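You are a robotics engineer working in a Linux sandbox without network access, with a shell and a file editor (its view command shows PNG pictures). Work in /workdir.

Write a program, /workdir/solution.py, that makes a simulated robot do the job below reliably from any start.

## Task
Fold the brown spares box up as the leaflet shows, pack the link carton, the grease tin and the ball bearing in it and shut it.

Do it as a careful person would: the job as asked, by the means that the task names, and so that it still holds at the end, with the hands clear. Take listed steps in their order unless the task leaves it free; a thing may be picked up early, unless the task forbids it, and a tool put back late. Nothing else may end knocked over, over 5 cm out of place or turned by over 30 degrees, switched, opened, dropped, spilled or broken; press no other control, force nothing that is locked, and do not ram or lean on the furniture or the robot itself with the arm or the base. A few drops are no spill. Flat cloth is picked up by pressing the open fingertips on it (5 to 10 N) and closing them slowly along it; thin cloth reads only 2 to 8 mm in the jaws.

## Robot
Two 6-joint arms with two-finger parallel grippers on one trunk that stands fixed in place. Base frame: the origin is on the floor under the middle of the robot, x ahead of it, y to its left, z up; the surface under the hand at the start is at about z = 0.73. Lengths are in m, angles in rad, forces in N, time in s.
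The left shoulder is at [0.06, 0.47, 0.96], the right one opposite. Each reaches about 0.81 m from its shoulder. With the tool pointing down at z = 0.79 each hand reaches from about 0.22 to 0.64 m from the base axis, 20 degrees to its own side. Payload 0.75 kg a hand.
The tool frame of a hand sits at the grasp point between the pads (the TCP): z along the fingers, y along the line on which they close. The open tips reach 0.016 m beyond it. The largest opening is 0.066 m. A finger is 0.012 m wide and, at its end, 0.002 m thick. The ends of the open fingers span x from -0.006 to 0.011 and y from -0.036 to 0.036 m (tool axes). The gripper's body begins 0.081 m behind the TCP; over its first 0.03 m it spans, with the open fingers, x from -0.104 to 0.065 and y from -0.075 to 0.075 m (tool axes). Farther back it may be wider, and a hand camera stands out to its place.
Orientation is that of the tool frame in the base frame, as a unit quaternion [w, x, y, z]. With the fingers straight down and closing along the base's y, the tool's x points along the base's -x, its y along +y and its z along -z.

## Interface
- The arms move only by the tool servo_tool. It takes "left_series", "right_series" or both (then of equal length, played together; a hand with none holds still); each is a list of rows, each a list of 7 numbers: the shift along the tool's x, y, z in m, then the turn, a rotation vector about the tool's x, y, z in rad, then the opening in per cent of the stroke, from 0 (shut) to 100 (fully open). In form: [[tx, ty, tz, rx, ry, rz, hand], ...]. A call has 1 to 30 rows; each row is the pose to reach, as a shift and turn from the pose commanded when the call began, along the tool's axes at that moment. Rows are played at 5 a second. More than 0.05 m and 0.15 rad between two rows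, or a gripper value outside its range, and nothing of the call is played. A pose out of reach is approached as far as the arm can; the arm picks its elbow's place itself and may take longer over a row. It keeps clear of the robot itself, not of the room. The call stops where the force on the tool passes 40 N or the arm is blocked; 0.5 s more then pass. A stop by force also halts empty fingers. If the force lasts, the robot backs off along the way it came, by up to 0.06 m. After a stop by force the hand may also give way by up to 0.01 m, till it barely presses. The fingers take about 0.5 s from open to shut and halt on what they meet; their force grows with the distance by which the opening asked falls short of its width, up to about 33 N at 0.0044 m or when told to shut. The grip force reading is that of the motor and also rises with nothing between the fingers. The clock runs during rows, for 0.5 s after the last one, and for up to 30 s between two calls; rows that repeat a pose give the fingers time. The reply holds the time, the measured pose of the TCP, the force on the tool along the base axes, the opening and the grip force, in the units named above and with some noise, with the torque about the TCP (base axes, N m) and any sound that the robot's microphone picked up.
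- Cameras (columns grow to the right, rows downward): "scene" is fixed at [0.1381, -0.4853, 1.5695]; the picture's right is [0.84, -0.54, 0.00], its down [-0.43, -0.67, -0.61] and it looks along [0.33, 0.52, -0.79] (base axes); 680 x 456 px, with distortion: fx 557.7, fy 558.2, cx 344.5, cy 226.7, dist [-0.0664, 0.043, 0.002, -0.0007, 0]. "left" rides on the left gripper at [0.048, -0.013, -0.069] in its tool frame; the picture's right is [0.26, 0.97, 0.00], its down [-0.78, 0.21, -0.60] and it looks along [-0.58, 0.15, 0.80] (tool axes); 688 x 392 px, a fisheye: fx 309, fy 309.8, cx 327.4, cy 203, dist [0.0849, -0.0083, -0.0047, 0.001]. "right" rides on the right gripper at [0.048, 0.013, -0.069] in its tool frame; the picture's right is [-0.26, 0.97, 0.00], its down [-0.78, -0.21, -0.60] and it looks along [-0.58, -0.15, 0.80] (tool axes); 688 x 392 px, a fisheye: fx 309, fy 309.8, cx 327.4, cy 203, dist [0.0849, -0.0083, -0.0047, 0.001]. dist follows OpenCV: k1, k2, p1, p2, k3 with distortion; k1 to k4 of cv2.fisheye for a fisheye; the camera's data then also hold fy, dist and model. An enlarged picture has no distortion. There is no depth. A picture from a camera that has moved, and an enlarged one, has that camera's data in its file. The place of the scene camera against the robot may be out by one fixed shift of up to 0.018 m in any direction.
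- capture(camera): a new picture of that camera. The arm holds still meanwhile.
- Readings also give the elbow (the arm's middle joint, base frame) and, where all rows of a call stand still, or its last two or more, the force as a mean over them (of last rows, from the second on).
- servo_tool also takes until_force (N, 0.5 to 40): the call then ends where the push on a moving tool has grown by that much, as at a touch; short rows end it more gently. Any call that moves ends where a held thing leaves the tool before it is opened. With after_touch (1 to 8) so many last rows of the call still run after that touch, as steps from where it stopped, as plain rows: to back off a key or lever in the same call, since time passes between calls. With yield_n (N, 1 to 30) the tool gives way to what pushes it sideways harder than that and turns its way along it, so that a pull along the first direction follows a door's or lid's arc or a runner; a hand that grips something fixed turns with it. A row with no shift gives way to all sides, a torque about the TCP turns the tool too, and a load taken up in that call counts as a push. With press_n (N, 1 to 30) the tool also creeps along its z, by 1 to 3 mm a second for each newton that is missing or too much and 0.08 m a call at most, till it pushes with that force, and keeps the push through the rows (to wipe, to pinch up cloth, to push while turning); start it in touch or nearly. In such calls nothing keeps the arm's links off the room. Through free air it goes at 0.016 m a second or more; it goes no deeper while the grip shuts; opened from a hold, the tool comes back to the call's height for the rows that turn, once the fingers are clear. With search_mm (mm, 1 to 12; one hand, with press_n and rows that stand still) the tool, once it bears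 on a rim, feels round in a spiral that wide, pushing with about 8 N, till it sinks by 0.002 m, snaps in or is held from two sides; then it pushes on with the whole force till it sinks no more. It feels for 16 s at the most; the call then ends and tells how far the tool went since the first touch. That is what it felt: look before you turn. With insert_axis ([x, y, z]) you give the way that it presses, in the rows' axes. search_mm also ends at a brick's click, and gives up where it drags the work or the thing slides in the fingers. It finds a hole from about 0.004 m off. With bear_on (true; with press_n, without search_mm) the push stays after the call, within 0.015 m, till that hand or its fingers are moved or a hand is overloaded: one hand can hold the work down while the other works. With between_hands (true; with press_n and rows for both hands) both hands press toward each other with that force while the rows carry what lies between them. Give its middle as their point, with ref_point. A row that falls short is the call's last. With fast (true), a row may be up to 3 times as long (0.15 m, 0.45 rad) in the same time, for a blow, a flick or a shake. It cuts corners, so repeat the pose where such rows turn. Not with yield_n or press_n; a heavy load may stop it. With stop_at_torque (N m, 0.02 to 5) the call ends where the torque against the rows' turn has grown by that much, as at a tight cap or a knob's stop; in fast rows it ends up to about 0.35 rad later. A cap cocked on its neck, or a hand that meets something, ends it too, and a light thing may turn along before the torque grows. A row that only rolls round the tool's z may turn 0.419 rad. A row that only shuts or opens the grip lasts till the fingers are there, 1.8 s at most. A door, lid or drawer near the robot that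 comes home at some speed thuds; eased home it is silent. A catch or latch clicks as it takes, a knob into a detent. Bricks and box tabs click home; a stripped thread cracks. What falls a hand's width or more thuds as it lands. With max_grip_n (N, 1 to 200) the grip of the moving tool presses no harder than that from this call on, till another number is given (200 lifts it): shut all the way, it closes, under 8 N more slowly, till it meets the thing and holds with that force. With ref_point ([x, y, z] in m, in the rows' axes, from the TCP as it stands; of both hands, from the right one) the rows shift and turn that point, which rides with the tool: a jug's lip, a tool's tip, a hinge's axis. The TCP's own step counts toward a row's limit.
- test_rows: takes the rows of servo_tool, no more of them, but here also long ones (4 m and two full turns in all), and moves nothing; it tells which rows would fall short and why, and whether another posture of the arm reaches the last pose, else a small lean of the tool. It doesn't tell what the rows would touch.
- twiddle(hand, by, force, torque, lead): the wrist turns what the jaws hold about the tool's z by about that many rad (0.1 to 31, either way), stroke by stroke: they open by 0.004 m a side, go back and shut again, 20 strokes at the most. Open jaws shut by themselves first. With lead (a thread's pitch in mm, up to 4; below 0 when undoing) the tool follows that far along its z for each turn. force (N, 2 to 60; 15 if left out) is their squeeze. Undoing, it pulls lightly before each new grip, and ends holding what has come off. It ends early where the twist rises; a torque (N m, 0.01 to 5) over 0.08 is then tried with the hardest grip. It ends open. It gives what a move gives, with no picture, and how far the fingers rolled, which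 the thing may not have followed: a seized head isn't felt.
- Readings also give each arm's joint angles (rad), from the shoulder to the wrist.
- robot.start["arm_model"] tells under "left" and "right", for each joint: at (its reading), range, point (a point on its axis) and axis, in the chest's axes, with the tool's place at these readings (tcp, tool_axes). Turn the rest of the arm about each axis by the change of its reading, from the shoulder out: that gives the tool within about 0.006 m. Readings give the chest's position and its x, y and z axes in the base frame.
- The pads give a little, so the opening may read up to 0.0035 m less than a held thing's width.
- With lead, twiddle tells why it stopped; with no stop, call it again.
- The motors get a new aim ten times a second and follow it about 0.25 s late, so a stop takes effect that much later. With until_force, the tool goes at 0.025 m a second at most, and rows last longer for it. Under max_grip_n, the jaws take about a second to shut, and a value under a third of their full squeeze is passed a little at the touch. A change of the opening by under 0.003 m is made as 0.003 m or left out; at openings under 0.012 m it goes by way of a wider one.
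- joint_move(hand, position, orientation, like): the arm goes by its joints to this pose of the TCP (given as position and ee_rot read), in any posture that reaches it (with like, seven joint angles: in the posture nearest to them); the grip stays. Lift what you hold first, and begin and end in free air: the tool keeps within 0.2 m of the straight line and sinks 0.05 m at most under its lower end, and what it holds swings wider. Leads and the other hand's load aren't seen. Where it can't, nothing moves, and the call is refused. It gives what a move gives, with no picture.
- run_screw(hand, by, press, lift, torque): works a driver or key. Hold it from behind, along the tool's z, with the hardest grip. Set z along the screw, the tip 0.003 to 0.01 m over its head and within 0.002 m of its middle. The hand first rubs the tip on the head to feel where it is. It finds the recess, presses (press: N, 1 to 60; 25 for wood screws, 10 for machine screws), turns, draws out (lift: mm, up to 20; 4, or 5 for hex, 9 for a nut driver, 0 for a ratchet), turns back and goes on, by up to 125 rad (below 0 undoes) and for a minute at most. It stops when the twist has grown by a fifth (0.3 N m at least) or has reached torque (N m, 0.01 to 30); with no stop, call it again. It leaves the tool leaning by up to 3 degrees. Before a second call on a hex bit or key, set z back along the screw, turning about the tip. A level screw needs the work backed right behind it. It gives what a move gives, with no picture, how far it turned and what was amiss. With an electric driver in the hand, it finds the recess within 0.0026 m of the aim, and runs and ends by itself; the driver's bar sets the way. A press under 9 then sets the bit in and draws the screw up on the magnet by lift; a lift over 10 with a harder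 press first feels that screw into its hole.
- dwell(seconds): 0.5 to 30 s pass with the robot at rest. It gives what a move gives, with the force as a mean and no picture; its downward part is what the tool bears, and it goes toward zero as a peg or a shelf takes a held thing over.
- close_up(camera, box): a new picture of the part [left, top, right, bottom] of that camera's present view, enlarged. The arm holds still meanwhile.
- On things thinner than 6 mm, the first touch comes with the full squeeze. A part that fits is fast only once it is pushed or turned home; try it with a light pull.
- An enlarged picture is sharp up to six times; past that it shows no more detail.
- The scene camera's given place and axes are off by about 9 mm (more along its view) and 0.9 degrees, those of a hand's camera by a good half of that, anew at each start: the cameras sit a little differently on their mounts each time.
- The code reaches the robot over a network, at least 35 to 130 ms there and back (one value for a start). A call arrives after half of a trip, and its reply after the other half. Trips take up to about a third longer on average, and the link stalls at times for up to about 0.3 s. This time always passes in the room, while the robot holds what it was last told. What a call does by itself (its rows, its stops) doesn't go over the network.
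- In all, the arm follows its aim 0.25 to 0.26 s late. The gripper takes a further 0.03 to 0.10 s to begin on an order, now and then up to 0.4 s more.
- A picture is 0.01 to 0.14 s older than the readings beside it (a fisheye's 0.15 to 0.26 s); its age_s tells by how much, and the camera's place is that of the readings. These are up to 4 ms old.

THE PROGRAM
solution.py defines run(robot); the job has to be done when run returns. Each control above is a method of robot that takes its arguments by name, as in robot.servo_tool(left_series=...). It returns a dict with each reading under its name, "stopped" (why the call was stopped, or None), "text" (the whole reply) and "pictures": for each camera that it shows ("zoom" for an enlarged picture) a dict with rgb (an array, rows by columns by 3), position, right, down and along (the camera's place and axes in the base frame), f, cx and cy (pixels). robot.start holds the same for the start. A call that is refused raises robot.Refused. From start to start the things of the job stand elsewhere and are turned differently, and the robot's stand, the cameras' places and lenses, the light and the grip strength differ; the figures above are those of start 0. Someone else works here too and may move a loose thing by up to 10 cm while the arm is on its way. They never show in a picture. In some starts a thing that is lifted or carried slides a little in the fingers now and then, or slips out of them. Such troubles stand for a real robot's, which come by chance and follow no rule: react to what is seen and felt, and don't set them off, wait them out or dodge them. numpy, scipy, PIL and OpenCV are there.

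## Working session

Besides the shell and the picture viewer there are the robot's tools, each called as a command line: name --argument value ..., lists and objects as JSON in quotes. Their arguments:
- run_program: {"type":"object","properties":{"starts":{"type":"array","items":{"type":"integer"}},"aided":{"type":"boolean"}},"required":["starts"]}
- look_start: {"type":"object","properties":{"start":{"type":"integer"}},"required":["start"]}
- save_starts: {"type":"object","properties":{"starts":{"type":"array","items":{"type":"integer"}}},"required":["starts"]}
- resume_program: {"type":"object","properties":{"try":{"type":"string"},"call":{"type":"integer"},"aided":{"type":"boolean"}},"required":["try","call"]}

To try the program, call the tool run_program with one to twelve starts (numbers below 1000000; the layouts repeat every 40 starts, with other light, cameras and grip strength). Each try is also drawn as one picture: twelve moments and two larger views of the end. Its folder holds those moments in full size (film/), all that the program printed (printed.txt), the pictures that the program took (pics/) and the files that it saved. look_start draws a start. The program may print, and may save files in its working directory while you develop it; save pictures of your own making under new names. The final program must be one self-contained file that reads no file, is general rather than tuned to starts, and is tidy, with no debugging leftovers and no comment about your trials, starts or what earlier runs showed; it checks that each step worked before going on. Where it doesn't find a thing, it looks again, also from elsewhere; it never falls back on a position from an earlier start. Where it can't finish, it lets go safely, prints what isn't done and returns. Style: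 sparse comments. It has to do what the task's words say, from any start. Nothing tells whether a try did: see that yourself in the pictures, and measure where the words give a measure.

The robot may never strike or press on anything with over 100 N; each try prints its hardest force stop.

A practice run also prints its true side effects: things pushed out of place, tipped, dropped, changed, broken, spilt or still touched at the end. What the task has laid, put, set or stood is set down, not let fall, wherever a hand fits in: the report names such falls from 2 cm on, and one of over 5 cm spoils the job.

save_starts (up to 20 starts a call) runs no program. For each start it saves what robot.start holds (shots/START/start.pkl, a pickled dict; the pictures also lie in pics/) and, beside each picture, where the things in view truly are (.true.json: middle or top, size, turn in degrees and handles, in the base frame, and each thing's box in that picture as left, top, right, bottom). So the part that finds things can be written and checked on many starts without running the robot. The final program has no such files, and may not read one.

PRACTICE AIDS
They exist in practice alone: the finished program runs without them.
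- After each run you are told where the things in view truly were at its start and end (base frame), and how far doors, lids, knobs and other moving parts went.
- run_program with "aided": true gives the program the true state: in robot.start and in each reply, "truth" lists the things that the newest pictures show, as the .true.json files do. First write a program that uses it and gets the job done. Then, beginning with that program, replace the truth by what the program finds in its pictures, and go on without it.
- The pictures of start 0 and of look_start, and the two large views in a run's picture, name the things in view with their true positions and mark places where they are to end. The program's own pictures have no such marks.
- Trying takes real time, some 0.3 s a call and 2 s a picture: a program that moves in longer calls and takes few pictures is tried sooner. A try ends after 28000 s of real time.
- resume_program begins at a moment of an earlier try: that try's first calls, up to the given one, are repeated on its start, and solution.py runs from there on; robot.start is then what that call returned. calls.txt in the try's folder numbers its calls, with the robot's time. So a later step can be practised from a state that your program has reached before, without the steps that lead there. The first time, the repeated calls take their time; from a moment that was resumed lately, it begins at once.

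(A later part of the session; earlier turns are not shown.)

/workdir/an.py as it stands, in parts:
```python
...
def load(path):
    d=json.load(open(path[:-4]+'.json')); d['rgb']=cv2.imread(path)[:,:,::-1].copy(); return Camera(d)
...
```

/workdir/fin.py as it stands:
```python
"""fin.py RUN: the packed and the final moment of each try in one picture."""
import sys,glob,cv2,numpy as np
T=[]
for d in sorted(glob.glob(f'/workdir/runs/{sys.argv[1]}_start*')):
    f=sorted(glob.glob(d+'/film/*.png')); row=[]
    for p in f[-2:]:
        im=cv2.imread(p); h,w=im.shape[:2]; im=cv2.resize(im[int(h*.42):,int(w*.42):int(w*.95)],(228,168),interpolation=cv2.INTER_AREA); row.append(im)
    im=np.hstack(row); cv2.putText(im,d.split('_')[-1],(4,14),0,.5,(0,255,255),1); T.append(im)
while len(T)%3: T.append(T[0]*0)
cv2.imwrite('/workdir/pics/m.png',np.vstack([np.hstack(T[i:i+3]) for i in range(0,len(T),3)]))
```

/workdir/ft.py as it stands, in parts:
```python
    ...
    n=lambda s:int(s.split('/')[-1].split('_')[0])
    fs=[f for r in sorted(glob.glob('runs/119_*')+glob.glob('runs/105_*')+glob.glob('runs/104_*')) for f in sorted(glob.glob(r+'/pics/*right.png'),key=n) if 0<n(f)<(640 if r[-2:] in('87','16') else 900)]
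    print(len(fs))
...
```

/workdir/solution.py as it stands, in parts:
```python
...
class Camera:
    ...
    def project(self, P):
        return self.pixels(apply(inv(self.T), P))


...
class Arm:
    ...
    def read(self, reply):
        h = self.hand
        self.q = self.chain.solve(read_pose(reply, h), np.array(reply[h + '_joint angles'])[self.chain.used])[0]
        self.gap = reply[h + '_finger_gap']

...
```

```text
truly, at the start (base frame, m): brown spares box middle [0.421, 0.032, 0.731], turned -1.0 degrees; link carton middle [0.562, -0.223, 0.739], turned -148.0 degrees; brown spares box inside top [0.421, 0.034, 0.733], turned -1.0 degrees; grease tin middle [0.316, -0.218, 0.739], turned 109.0 degrees; ball bearing middle [0.461, -0.201, 0.739], turned -28.0 degrees; brown spares box left side middle [0.314, 0.034, 0.731], turned to 0.0 degrees (shut 90.0, open 0.0); brown spares box inner wall middle [0.417, -0.136, 0.731], turned to 0.0 degrees (shut 90.0, open 0.0); brown spares box left front ear middle [0.312, -0.078, 0.731], turned to -0.0 degrees (shut 90.0, open 0.0); brown spares box left back ear middle [0.316, 0.145, 0.731], turned to 0.0 degrees (shut 90.0, open 0.0); brown spares box wall top middle [0.418, -0.108, 0.731], turned to -0.0 degrees (shut 90.0, open 0.0); brown spares box front wall middle [0.418, -0.08, 0.731], turned to -0.0 degrees (shut 90.0, open 0.0); brown spares box back wall middle [0.423, 0.144, 0.731], turned to -0.0 degrees (shut 90.0, open 0.0); wheel fork middle [0.274, -0.437, 0.751], turned -92.0 degrees; wheel fork middle [0.404, -0.439, 0.751], turned -88.0 degrees; brown spares box left lid wing middle [0.329, 0.256, 0.731], turned to 0.0 degrees (shut 90.0, open 0.0); brown spares box right front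 ear middle [0.525, -0.082, 0.731], turned to -0.0 degrees (shut 90.0, open 0.0)
truly, at the end (base frame, m): brown spares box inside top [0.403, -0.132, 0.733], turned -2.0 degrees; wheel fork middle [0.274, -0.511, 0.751], turned -87.0 degrees; wheel fork middle [0.274, -0.437, 0.751], turned -92.0 degrees; wheel fork middle [0.404, -0.508, 0.751], turned -93.0 degrees; wheel fork middle [0.404, -0.439, 0.751], turned -88.0 degrees; brown spares box wall top middle [0.401, -0.217, 0.781], turned to 91.8 degrees (shut 90.0, open 0.0); brown spares box front wall middle [0.401, -0.221, 0.757], turned to 89.4 degrees (shut 90.0, open 0.0); brown spares box inner wall middle [0.401, -0.213, 0.757], turned to 87.4 degrees (shut 90.0, open 0.0); brown spares box lid flap middle [0.401, -0.209, 0.759], turned to 86.5 degrees (shut 90.0, open 0.0)
truly, parts that move: brown spares box left side turns from 90 (shut) to 0 (open) degrees: 0 at the start, 0 to 158.1 on the way, 90.3 at the end; brown spares box inner wall turns from 90 (shut) to 0 (open) degrees: 0 at the start, 0 to 111.1 on the way, 87.4 at the end; brown spares box left front ear turns from 90 (shut) to 0 (open) degrees: -0 at the start, -69.5 to 140.1 on the way, 89.6 at the end; brown spares box left back ear turns from 90 (shut) to 0 (open) degrees: 0 at the start, -69.5 to 172 on the way, 89.5 at the end; brown spares box wall top turns from 90 (shut) to 0 (open) degrees: -0 at the start, -0 to 100.5 on the way, 91.8 at the end; brown spares box front wall turns from 90 (shut) to 0 (open) degrees: -0 at the start, -0.1 to 92.2 on the way, 89.4 at the end; brown spares box back wall turns from 90 (shut) to 0 (open) degrees: -0 at the start, -0.6 to 90.5 on the way, 87.4 at the end; brown spares box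 left lid wing turns from 90 (shut) to 0 (open) degrees: 0 at the start, 0 to 172 on the way, 94.5 at the end
The box is folded, packed and shut.

start 133: the program ran to its end; ended at 1571 s after 729 calls; force stops 1, the hardest at 40 N; side effects: none; picture: runs/124_start133/film.png
truly, at the start (base frame, m): brown spares box middle [0.457, 0.18, 0.731], turned 6.0 degrees; link carton middle [0.621, -0.174, 0.739], turned 59.0 degrees; brown spares box inside top [0.457, 0.182, 0.733], turned 6.0 degrees; grease tin middle [0.496, -0.088, 0.739], turned 47.0 degrees; ball bearing middle [0.36, -0.125, 0.739], turned 38.0 degrees; brown spares box back wall middle [0.446, 0.291, 0.731], turned to -0.0 degrees (shut 90.0, open 0.0); brown spares box left back ear middle [0.34, 0.28, 0.731], turned to 0.0 degrees (shut 90.0, open 0.0); brown spares box left side middle [0.351, 0.169, 0.731], turned to 0.0 degrees (shut 90.0, open 0.0); brown spares box lid middle [0.435, 0.397, 0.731], turned to 0.0 degrees (shut 90.0, open 0.0); brown spares box left lid wing middle [0.339, 0.391, 0.731], turned to 0.0 degrees (shut 90.0, open 0.0); brown spares box right back ear middle [0.552, 0.301, 0.731], turned to 0.0 degrees (shut 90.0, open 0.0); brown spares box right side middle [0.563, 0.191, 0.731], turned to 0.0 degrees (shut 90.0, open 0.0); brown spares box left front ear middle [0.362, 0.057, 0.731], turned to -0.0 degrees (shut 90.0, open 0.0); brown spares box front wall middle [0.468, 0.069, 0.731], turned to -0.0 degrees (shut 90.0, open 0.0); brown spares box inner wall middle [0.474, 0.013, 0.731], turned to 0.0 degrees (shut 90.0, open 0.0); brown spares box right lid wing middle [0.531, 0.41, 0.731], turned to 0.0 degrees (shut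 90.0, open 0.0)
truly, at the end (base frame, m): brown spares box inside top [0.42, -0.138, 0.733], turned 2.0 degrees; wheel fork middle [0.324, -0.461, 0.751], turned -87.0 degrees; wheel fork middle [0.324, -0.387, 0.751], turned -92.0 degrees; wheel fork middle [0.454, -0.459, 0.751], turned -93.0 degrees; wheel fork middle [0.454, -0.389, 0.751], turned -88.0 degrees; brown spares box wall top middle [0.424, -0.223, 0.782], turned to 90.0 degrees (shut 90.0, open 0.0); brown spares box front wall middle [0.424, -0.226, 0.757], turned to 89.4 degrees (shut 90.0, open 0.0); brown spares box inner wall middle [0.424, -0.219, 0.757], turned to 89.2 degrees (shut 90.0, open 0.0); brown spares box lid flap middle [0.423, -0.215, 0.758], turned to 86.4 degrees (shut 90.0, open 0.0)
truly, parts that move: brown spares box back wall turns from 90 (shut) to 0 (open) degrees: -0 at the start, -0.4 to 90.5 on the way, 87.6 at the end; brown spares box left back ear turns from 90 (shut) to 0 (open) degrees: 0 at the start, -53.3 to 172 on the way, 90.7 at the end; brown spares box left side turns from 90 (shut) to 0 (open) degrees: 0 at the start, 0 to 153.2 on the way, 89.9 at the end; brown spares box lid turns from 90 (shut) to 0 (open) degrees: 0 at the start, -1.3 to 93.3 on the way, 93.3 at the end; brown spares box left lid wing turns from 90 (shut) to 0 (open) degrees: 0 at the start, 0 to 172 on the way, 94.4 at the end; brown spares box right back ear turns from 90 (shut) to 0 (open) degrees: 0 at the start, -68.9 to 172 on the way, 89.6 at the end; brown spares box right side turns from 90 (shut) to 0 (open) degrees: 0 at the start, 0 to 158.1 on the way, 89.9 at the end; brown spares box left front ear turns from 90 (shut) to 0 (open) degrees: -0 at the start, -53.4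 to 136 on the way, 89.6 at the end
The box is folded, packed and shut.

start 134: the program ran to its end; ended at 1501 s after 681 calls; force stops 0; side effects: none; picture: runs/124_start134/film.png
truly, at the start (base frame, m): brown spares box middle [0.444, 0.09, 0.731], turned 4.0 degrees; link carton middle [0.346, -0.167, 0.739], turned 87.0 degrees; brown spares box inside top [0.444, 0.091, 0.733], turned 4.0 degrees; grease tin middle [0.536, -0.216, 0.739], turned 163.0 degrees; ball bearing middle [0.433, -0.198, 0.739], turned -68.0 degrees; brown spares box left side middle [0.338, 0.082, 0.731], turned to 0.0 degrees (shut 90.0, open 0.0); brown spares box left back ear middle [0.33, 0.193, 0.731], turned to 0.0 degrees (shut 90.0, open 0.0); brown spares box left front ear middle [0.346, -0.03, 0.731], turned to -0.0 degrees (shut 90.0, open 0.0); wheel fork middle [0.324, -0.487, 0.751], turned -92.0 degrees; wheel fork middle [0.454, -0.489, 0.751], turned -88.0 degrees; brown spares box back wall middle [0.436, 0.201, 0.731], turned to -0.0 degrees (shut 90.0, open 0.0); brown spares box front wall middle [0.452, -0.022, 0.731], turned to -0.0 degrees (shut 90.0, open 0.0); brown spares box wall top middle [0.455, -0.05, 0.731], turned to -0.0 degrees (shut 90.0, open 0.0); brown spares box left lid wing middle [0.332, 0.303, 0.731], turned to 0.0 degrees (shut 90.0, open 0.0); brown spares box inner wall middle [0.457, -0.078, 0.731], turned to 0.0 degrees (shut 90.0, open 0.0); wheel fork middle [0.324, -0.561, 0.751], turned -87.0 degrees
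truly, at the end (base frame, m): brown spares box inside top [0.411, -0.129, 0.733], turned -2.0 degrees; wheel fork middle [0.324, -0.487, 0.751], turned -92.0 degrees; wheel fork middle [0.324, -0.561, 0.751], turned -87.0 degrees; wheel fork middle [0.454, -0.489, 0.751], turned -88.0 degrees; wheel fork middle [0.454, -0.559, 0.751], turned -93.0 degrees; brown spares box wall top middle [0.409, -0.214, 0.782], turned to 88.5 degrees (shut 90.0, open 0.0); brown spares box front wall middle [0.408, -0.217, 0.757], turned to 89.4 degrees (shut 90.0, open 0.0); brown spares box inner wall middle [0.409, -0.21, 0.757], turned to 90.7 degrees (shut 90.0, open 0.0); brown spares box lid flap middle [0.409, -0.205, 0.758], turned to 86.2 degrees (shut 90.0, open 0.0)
truly, parts that move: brown spares box left side turns from 90 (shut) to 0 (open) degrees: 0 at the start, 0 to 156.2 on the way, 89.7 at the end; brown spares box left back ear turns from 90 (shut) to 0 (open) degrees: 0 at the start, -63.3 to 172 on the way, 89.7 at the end; brown spares box left front ear turns from 90 (shut) to 0 (open) degrees: -0 at the start, -63.3 to 134.9 on the way, 89.6 at the end; brown spares box back wall turns from 90 (shut) to 0 (open) degrees: -0 at the start, -0.3 to 90.5 on the way, 87.5 at the end; brown spares box front wall turns from 90 (shut) to 0 (open) degrees: -0 at the start, -0.1 to 92 on the way, 89.4 at the end; brown spares box wall top turns from 90 (shut) to 0 (open) degrees: -0 at the start, -0 to 101.4 on the way, 88.5 at the end; brown spares box left lid wing turns from 90 (shut) to 0 (open) degrees: 0 at the start, 0 to 172 on the way, 94.6 at the end; brown spares box inner wall turns from 90 (shut) to 0 (open) degrees: 0 at the start, 0 to 112.8 on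 the way, 90.7 at the end
The box is folded, packed and shut.
```

```bash
cd /workdir; cmp solution.py clean_v6.py && cmp solution.py runs/124_start134/solution.py && echo same; python3 fin.py 124; for s in 124 127 130 133; do echo $s $(grep 'joint_move\|dwell' runs/124_start$s/calls.txt | awk '{printf "%s:%s@%.0f ", substr($4,1,1), $1, $2}'); done
```

```text
same
124 j:2@4 j:3@5 d:187@385 d:204@431 j:355@758 j:378@791 j:534@1114 j:537@1119 d:659@1394 d:677@1436
127 j:2@4 j:3@5 j:110@189 j:113@195 j:136@238 j:139@244 d:232@496 d:250@544 j:397@916 j:419@949 d:649@1449 d:666@1491
130 j:2@5 j:3@5 d:197@418 d:213@464 j:345@774 j:348@780 d:607@1350 d:623@1391
133 j:2@4 j:3@5 d:202@415 d:218@460 j:359@782 j:362@788 j:395@858 j:417@890 d:636@1356 d:654@1398
```

View /workdir/pics/m.png

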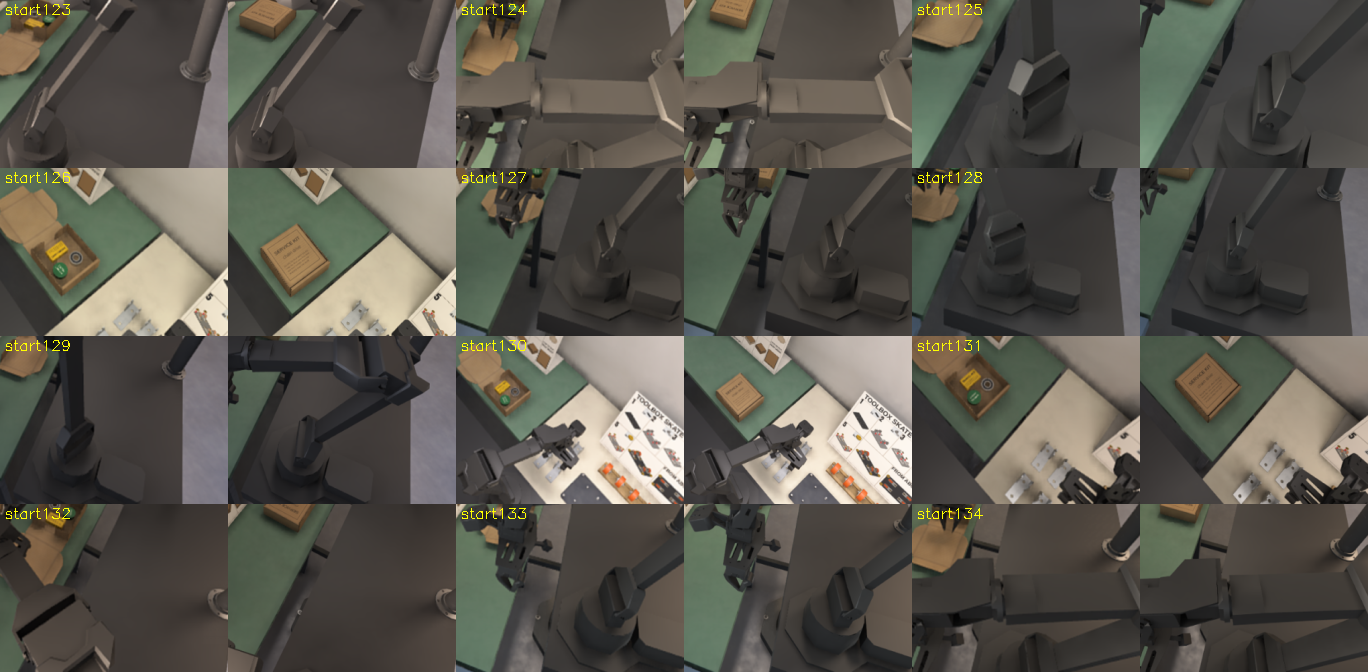

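```bash
cd /workdir; cat > fin2.py <<'E'
import sys,glob,json,cv2,numpy as np
G={}; exec(open('solution.py').read(),G)
n=lambda s:int(s.split('/')[-1].split('_')[0])
def cam(p):
    d=json.load(open(p[:-4]+'.json')); d['rgb']=cv2.imread(p)[:,:,::-1].copy(); return G['Camera'](d)
def crop(p,half=95):
    c=cam(p); u,v=c.project(np.array([0.41,-0.13,0.76])); im=cv2.copyMakeBorder(cv2.imread(p),200,200,200,200,0)
    u,v=int(u)+200,int(v)+200; return cv2.resize(im[v-half:v+half,u-half-15:u+half+15],(228,197),interpolation=cv2.INTER_AREA)
T=[]
for d in sorted(glob.glob(f'runs/{sys.argv[1]}_start*')):
    R=sorted(glob.glob(d+'/pics/*right.png'),key=n); L=sorted(glob.glob(d+'/pics/*left.png'),key=n)
    lefts={n(p) for p in L}; solo=[p for p in R if n(p)-1 not in lefts]
    im=np.hstack([crop(solo[-2],115),crop(R[-1]),crop(L[-1])]); cv2.putText(im,d.split('_')[-1],(4,14),0,.5,(0,255,255),1); T.append(im)
cv2.imwrite('pics/m.png',np.vstack([np.hstack(T[i:i+2]) for i in range(0,len(T),2)]))
E
python3 fin2.py 124
```

```text
(no output)
```

View /workdir/pics/m.png

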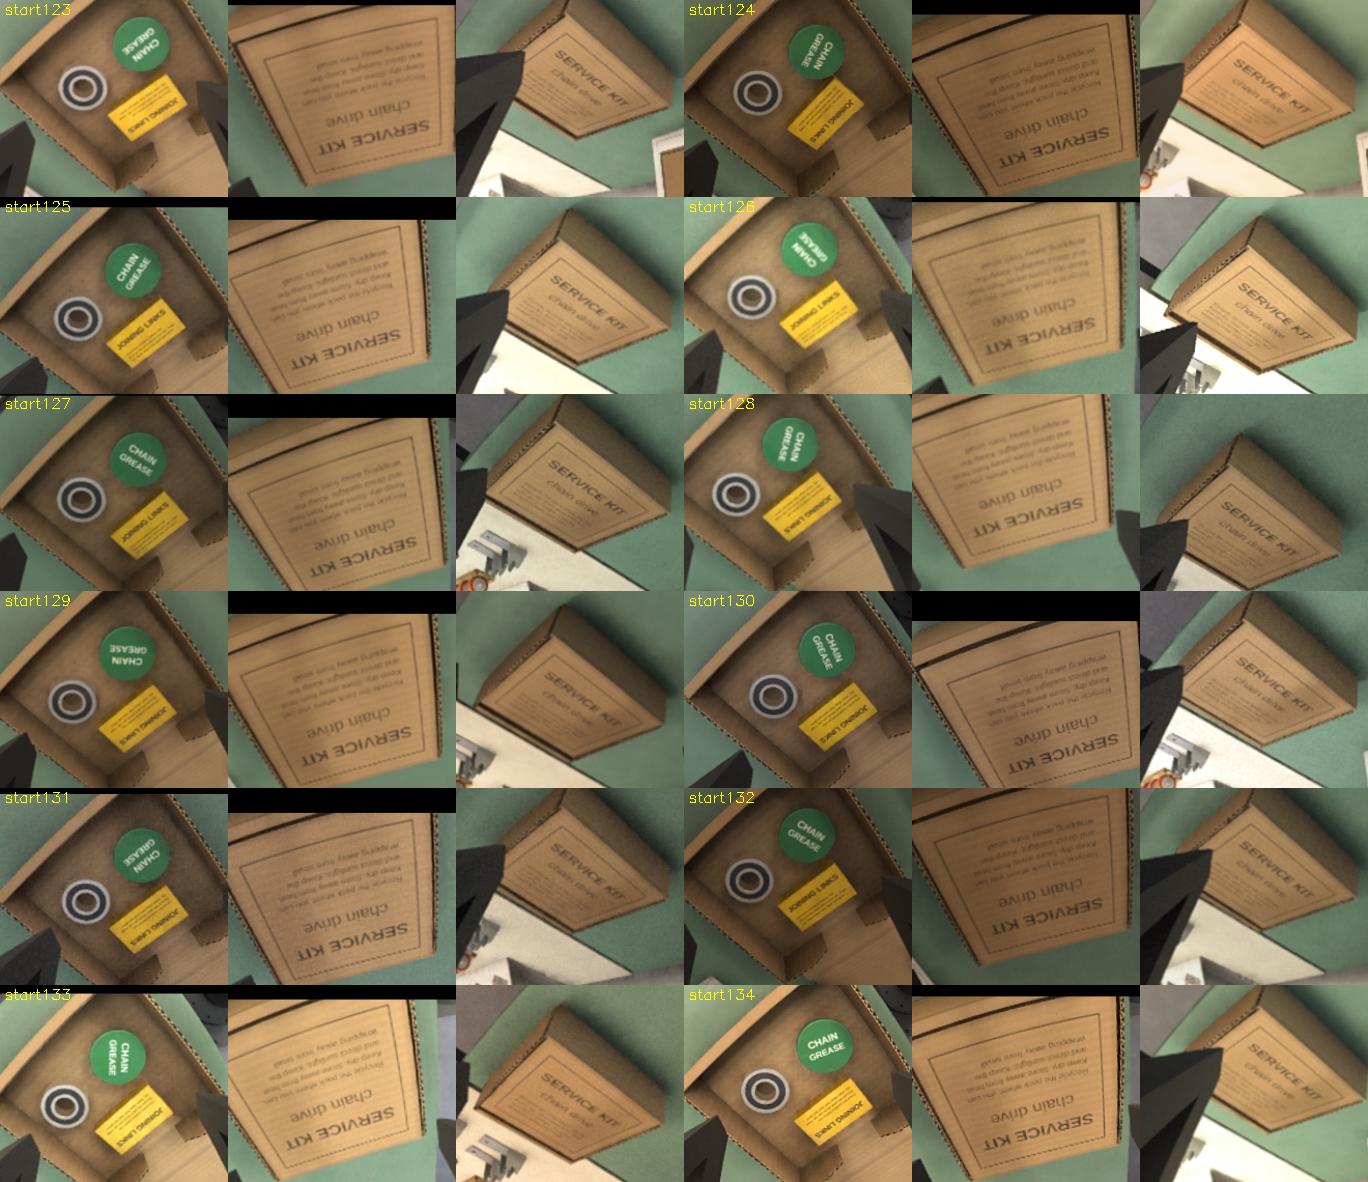

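```bash
cd /workdir; python3 -m py_compile solution.py && echo compiles; grep -n "^import\|^from" solution.py; grep -nE "open\(|pickle|truth|peek|\.note\(|# dev|imwrite|/workdir|np\.load" solution.py; grep -n "print(" solution.py; grep -n "#" solution.py | cut -c1-140; grep -niE '""".*(trial|run [0-9]|start [0-9]|earlier|debug)' solution.py
```

```text
compiles
6:import heapq
7:import re
8:from contextlib import suppress
10:import numpy as np
11:import cv2
12:from scipy.spatial import ConvexHull
13:from scipy.spatial.transform import Rotation as Rot
1999:            print(f'Stopped: {trouble}. Not done: ' + ', '.join(what for what, _ in STAGES[done:]) + '.')
2004:    print('The box is folded, packed and shut.')
1378:# Points on the table, and the right hand camera's offset from them.
1755:# Where the box stands for each stage so that both arms reach: y, and how y changes with the box's x.
1759:# To prise a panel up: closing direction, a point of its crease, the way to its edge, its length, the tilt and the roll.
1893:        # The tabs click before the wall's top is level; that takes a press close to its inner edge.
```

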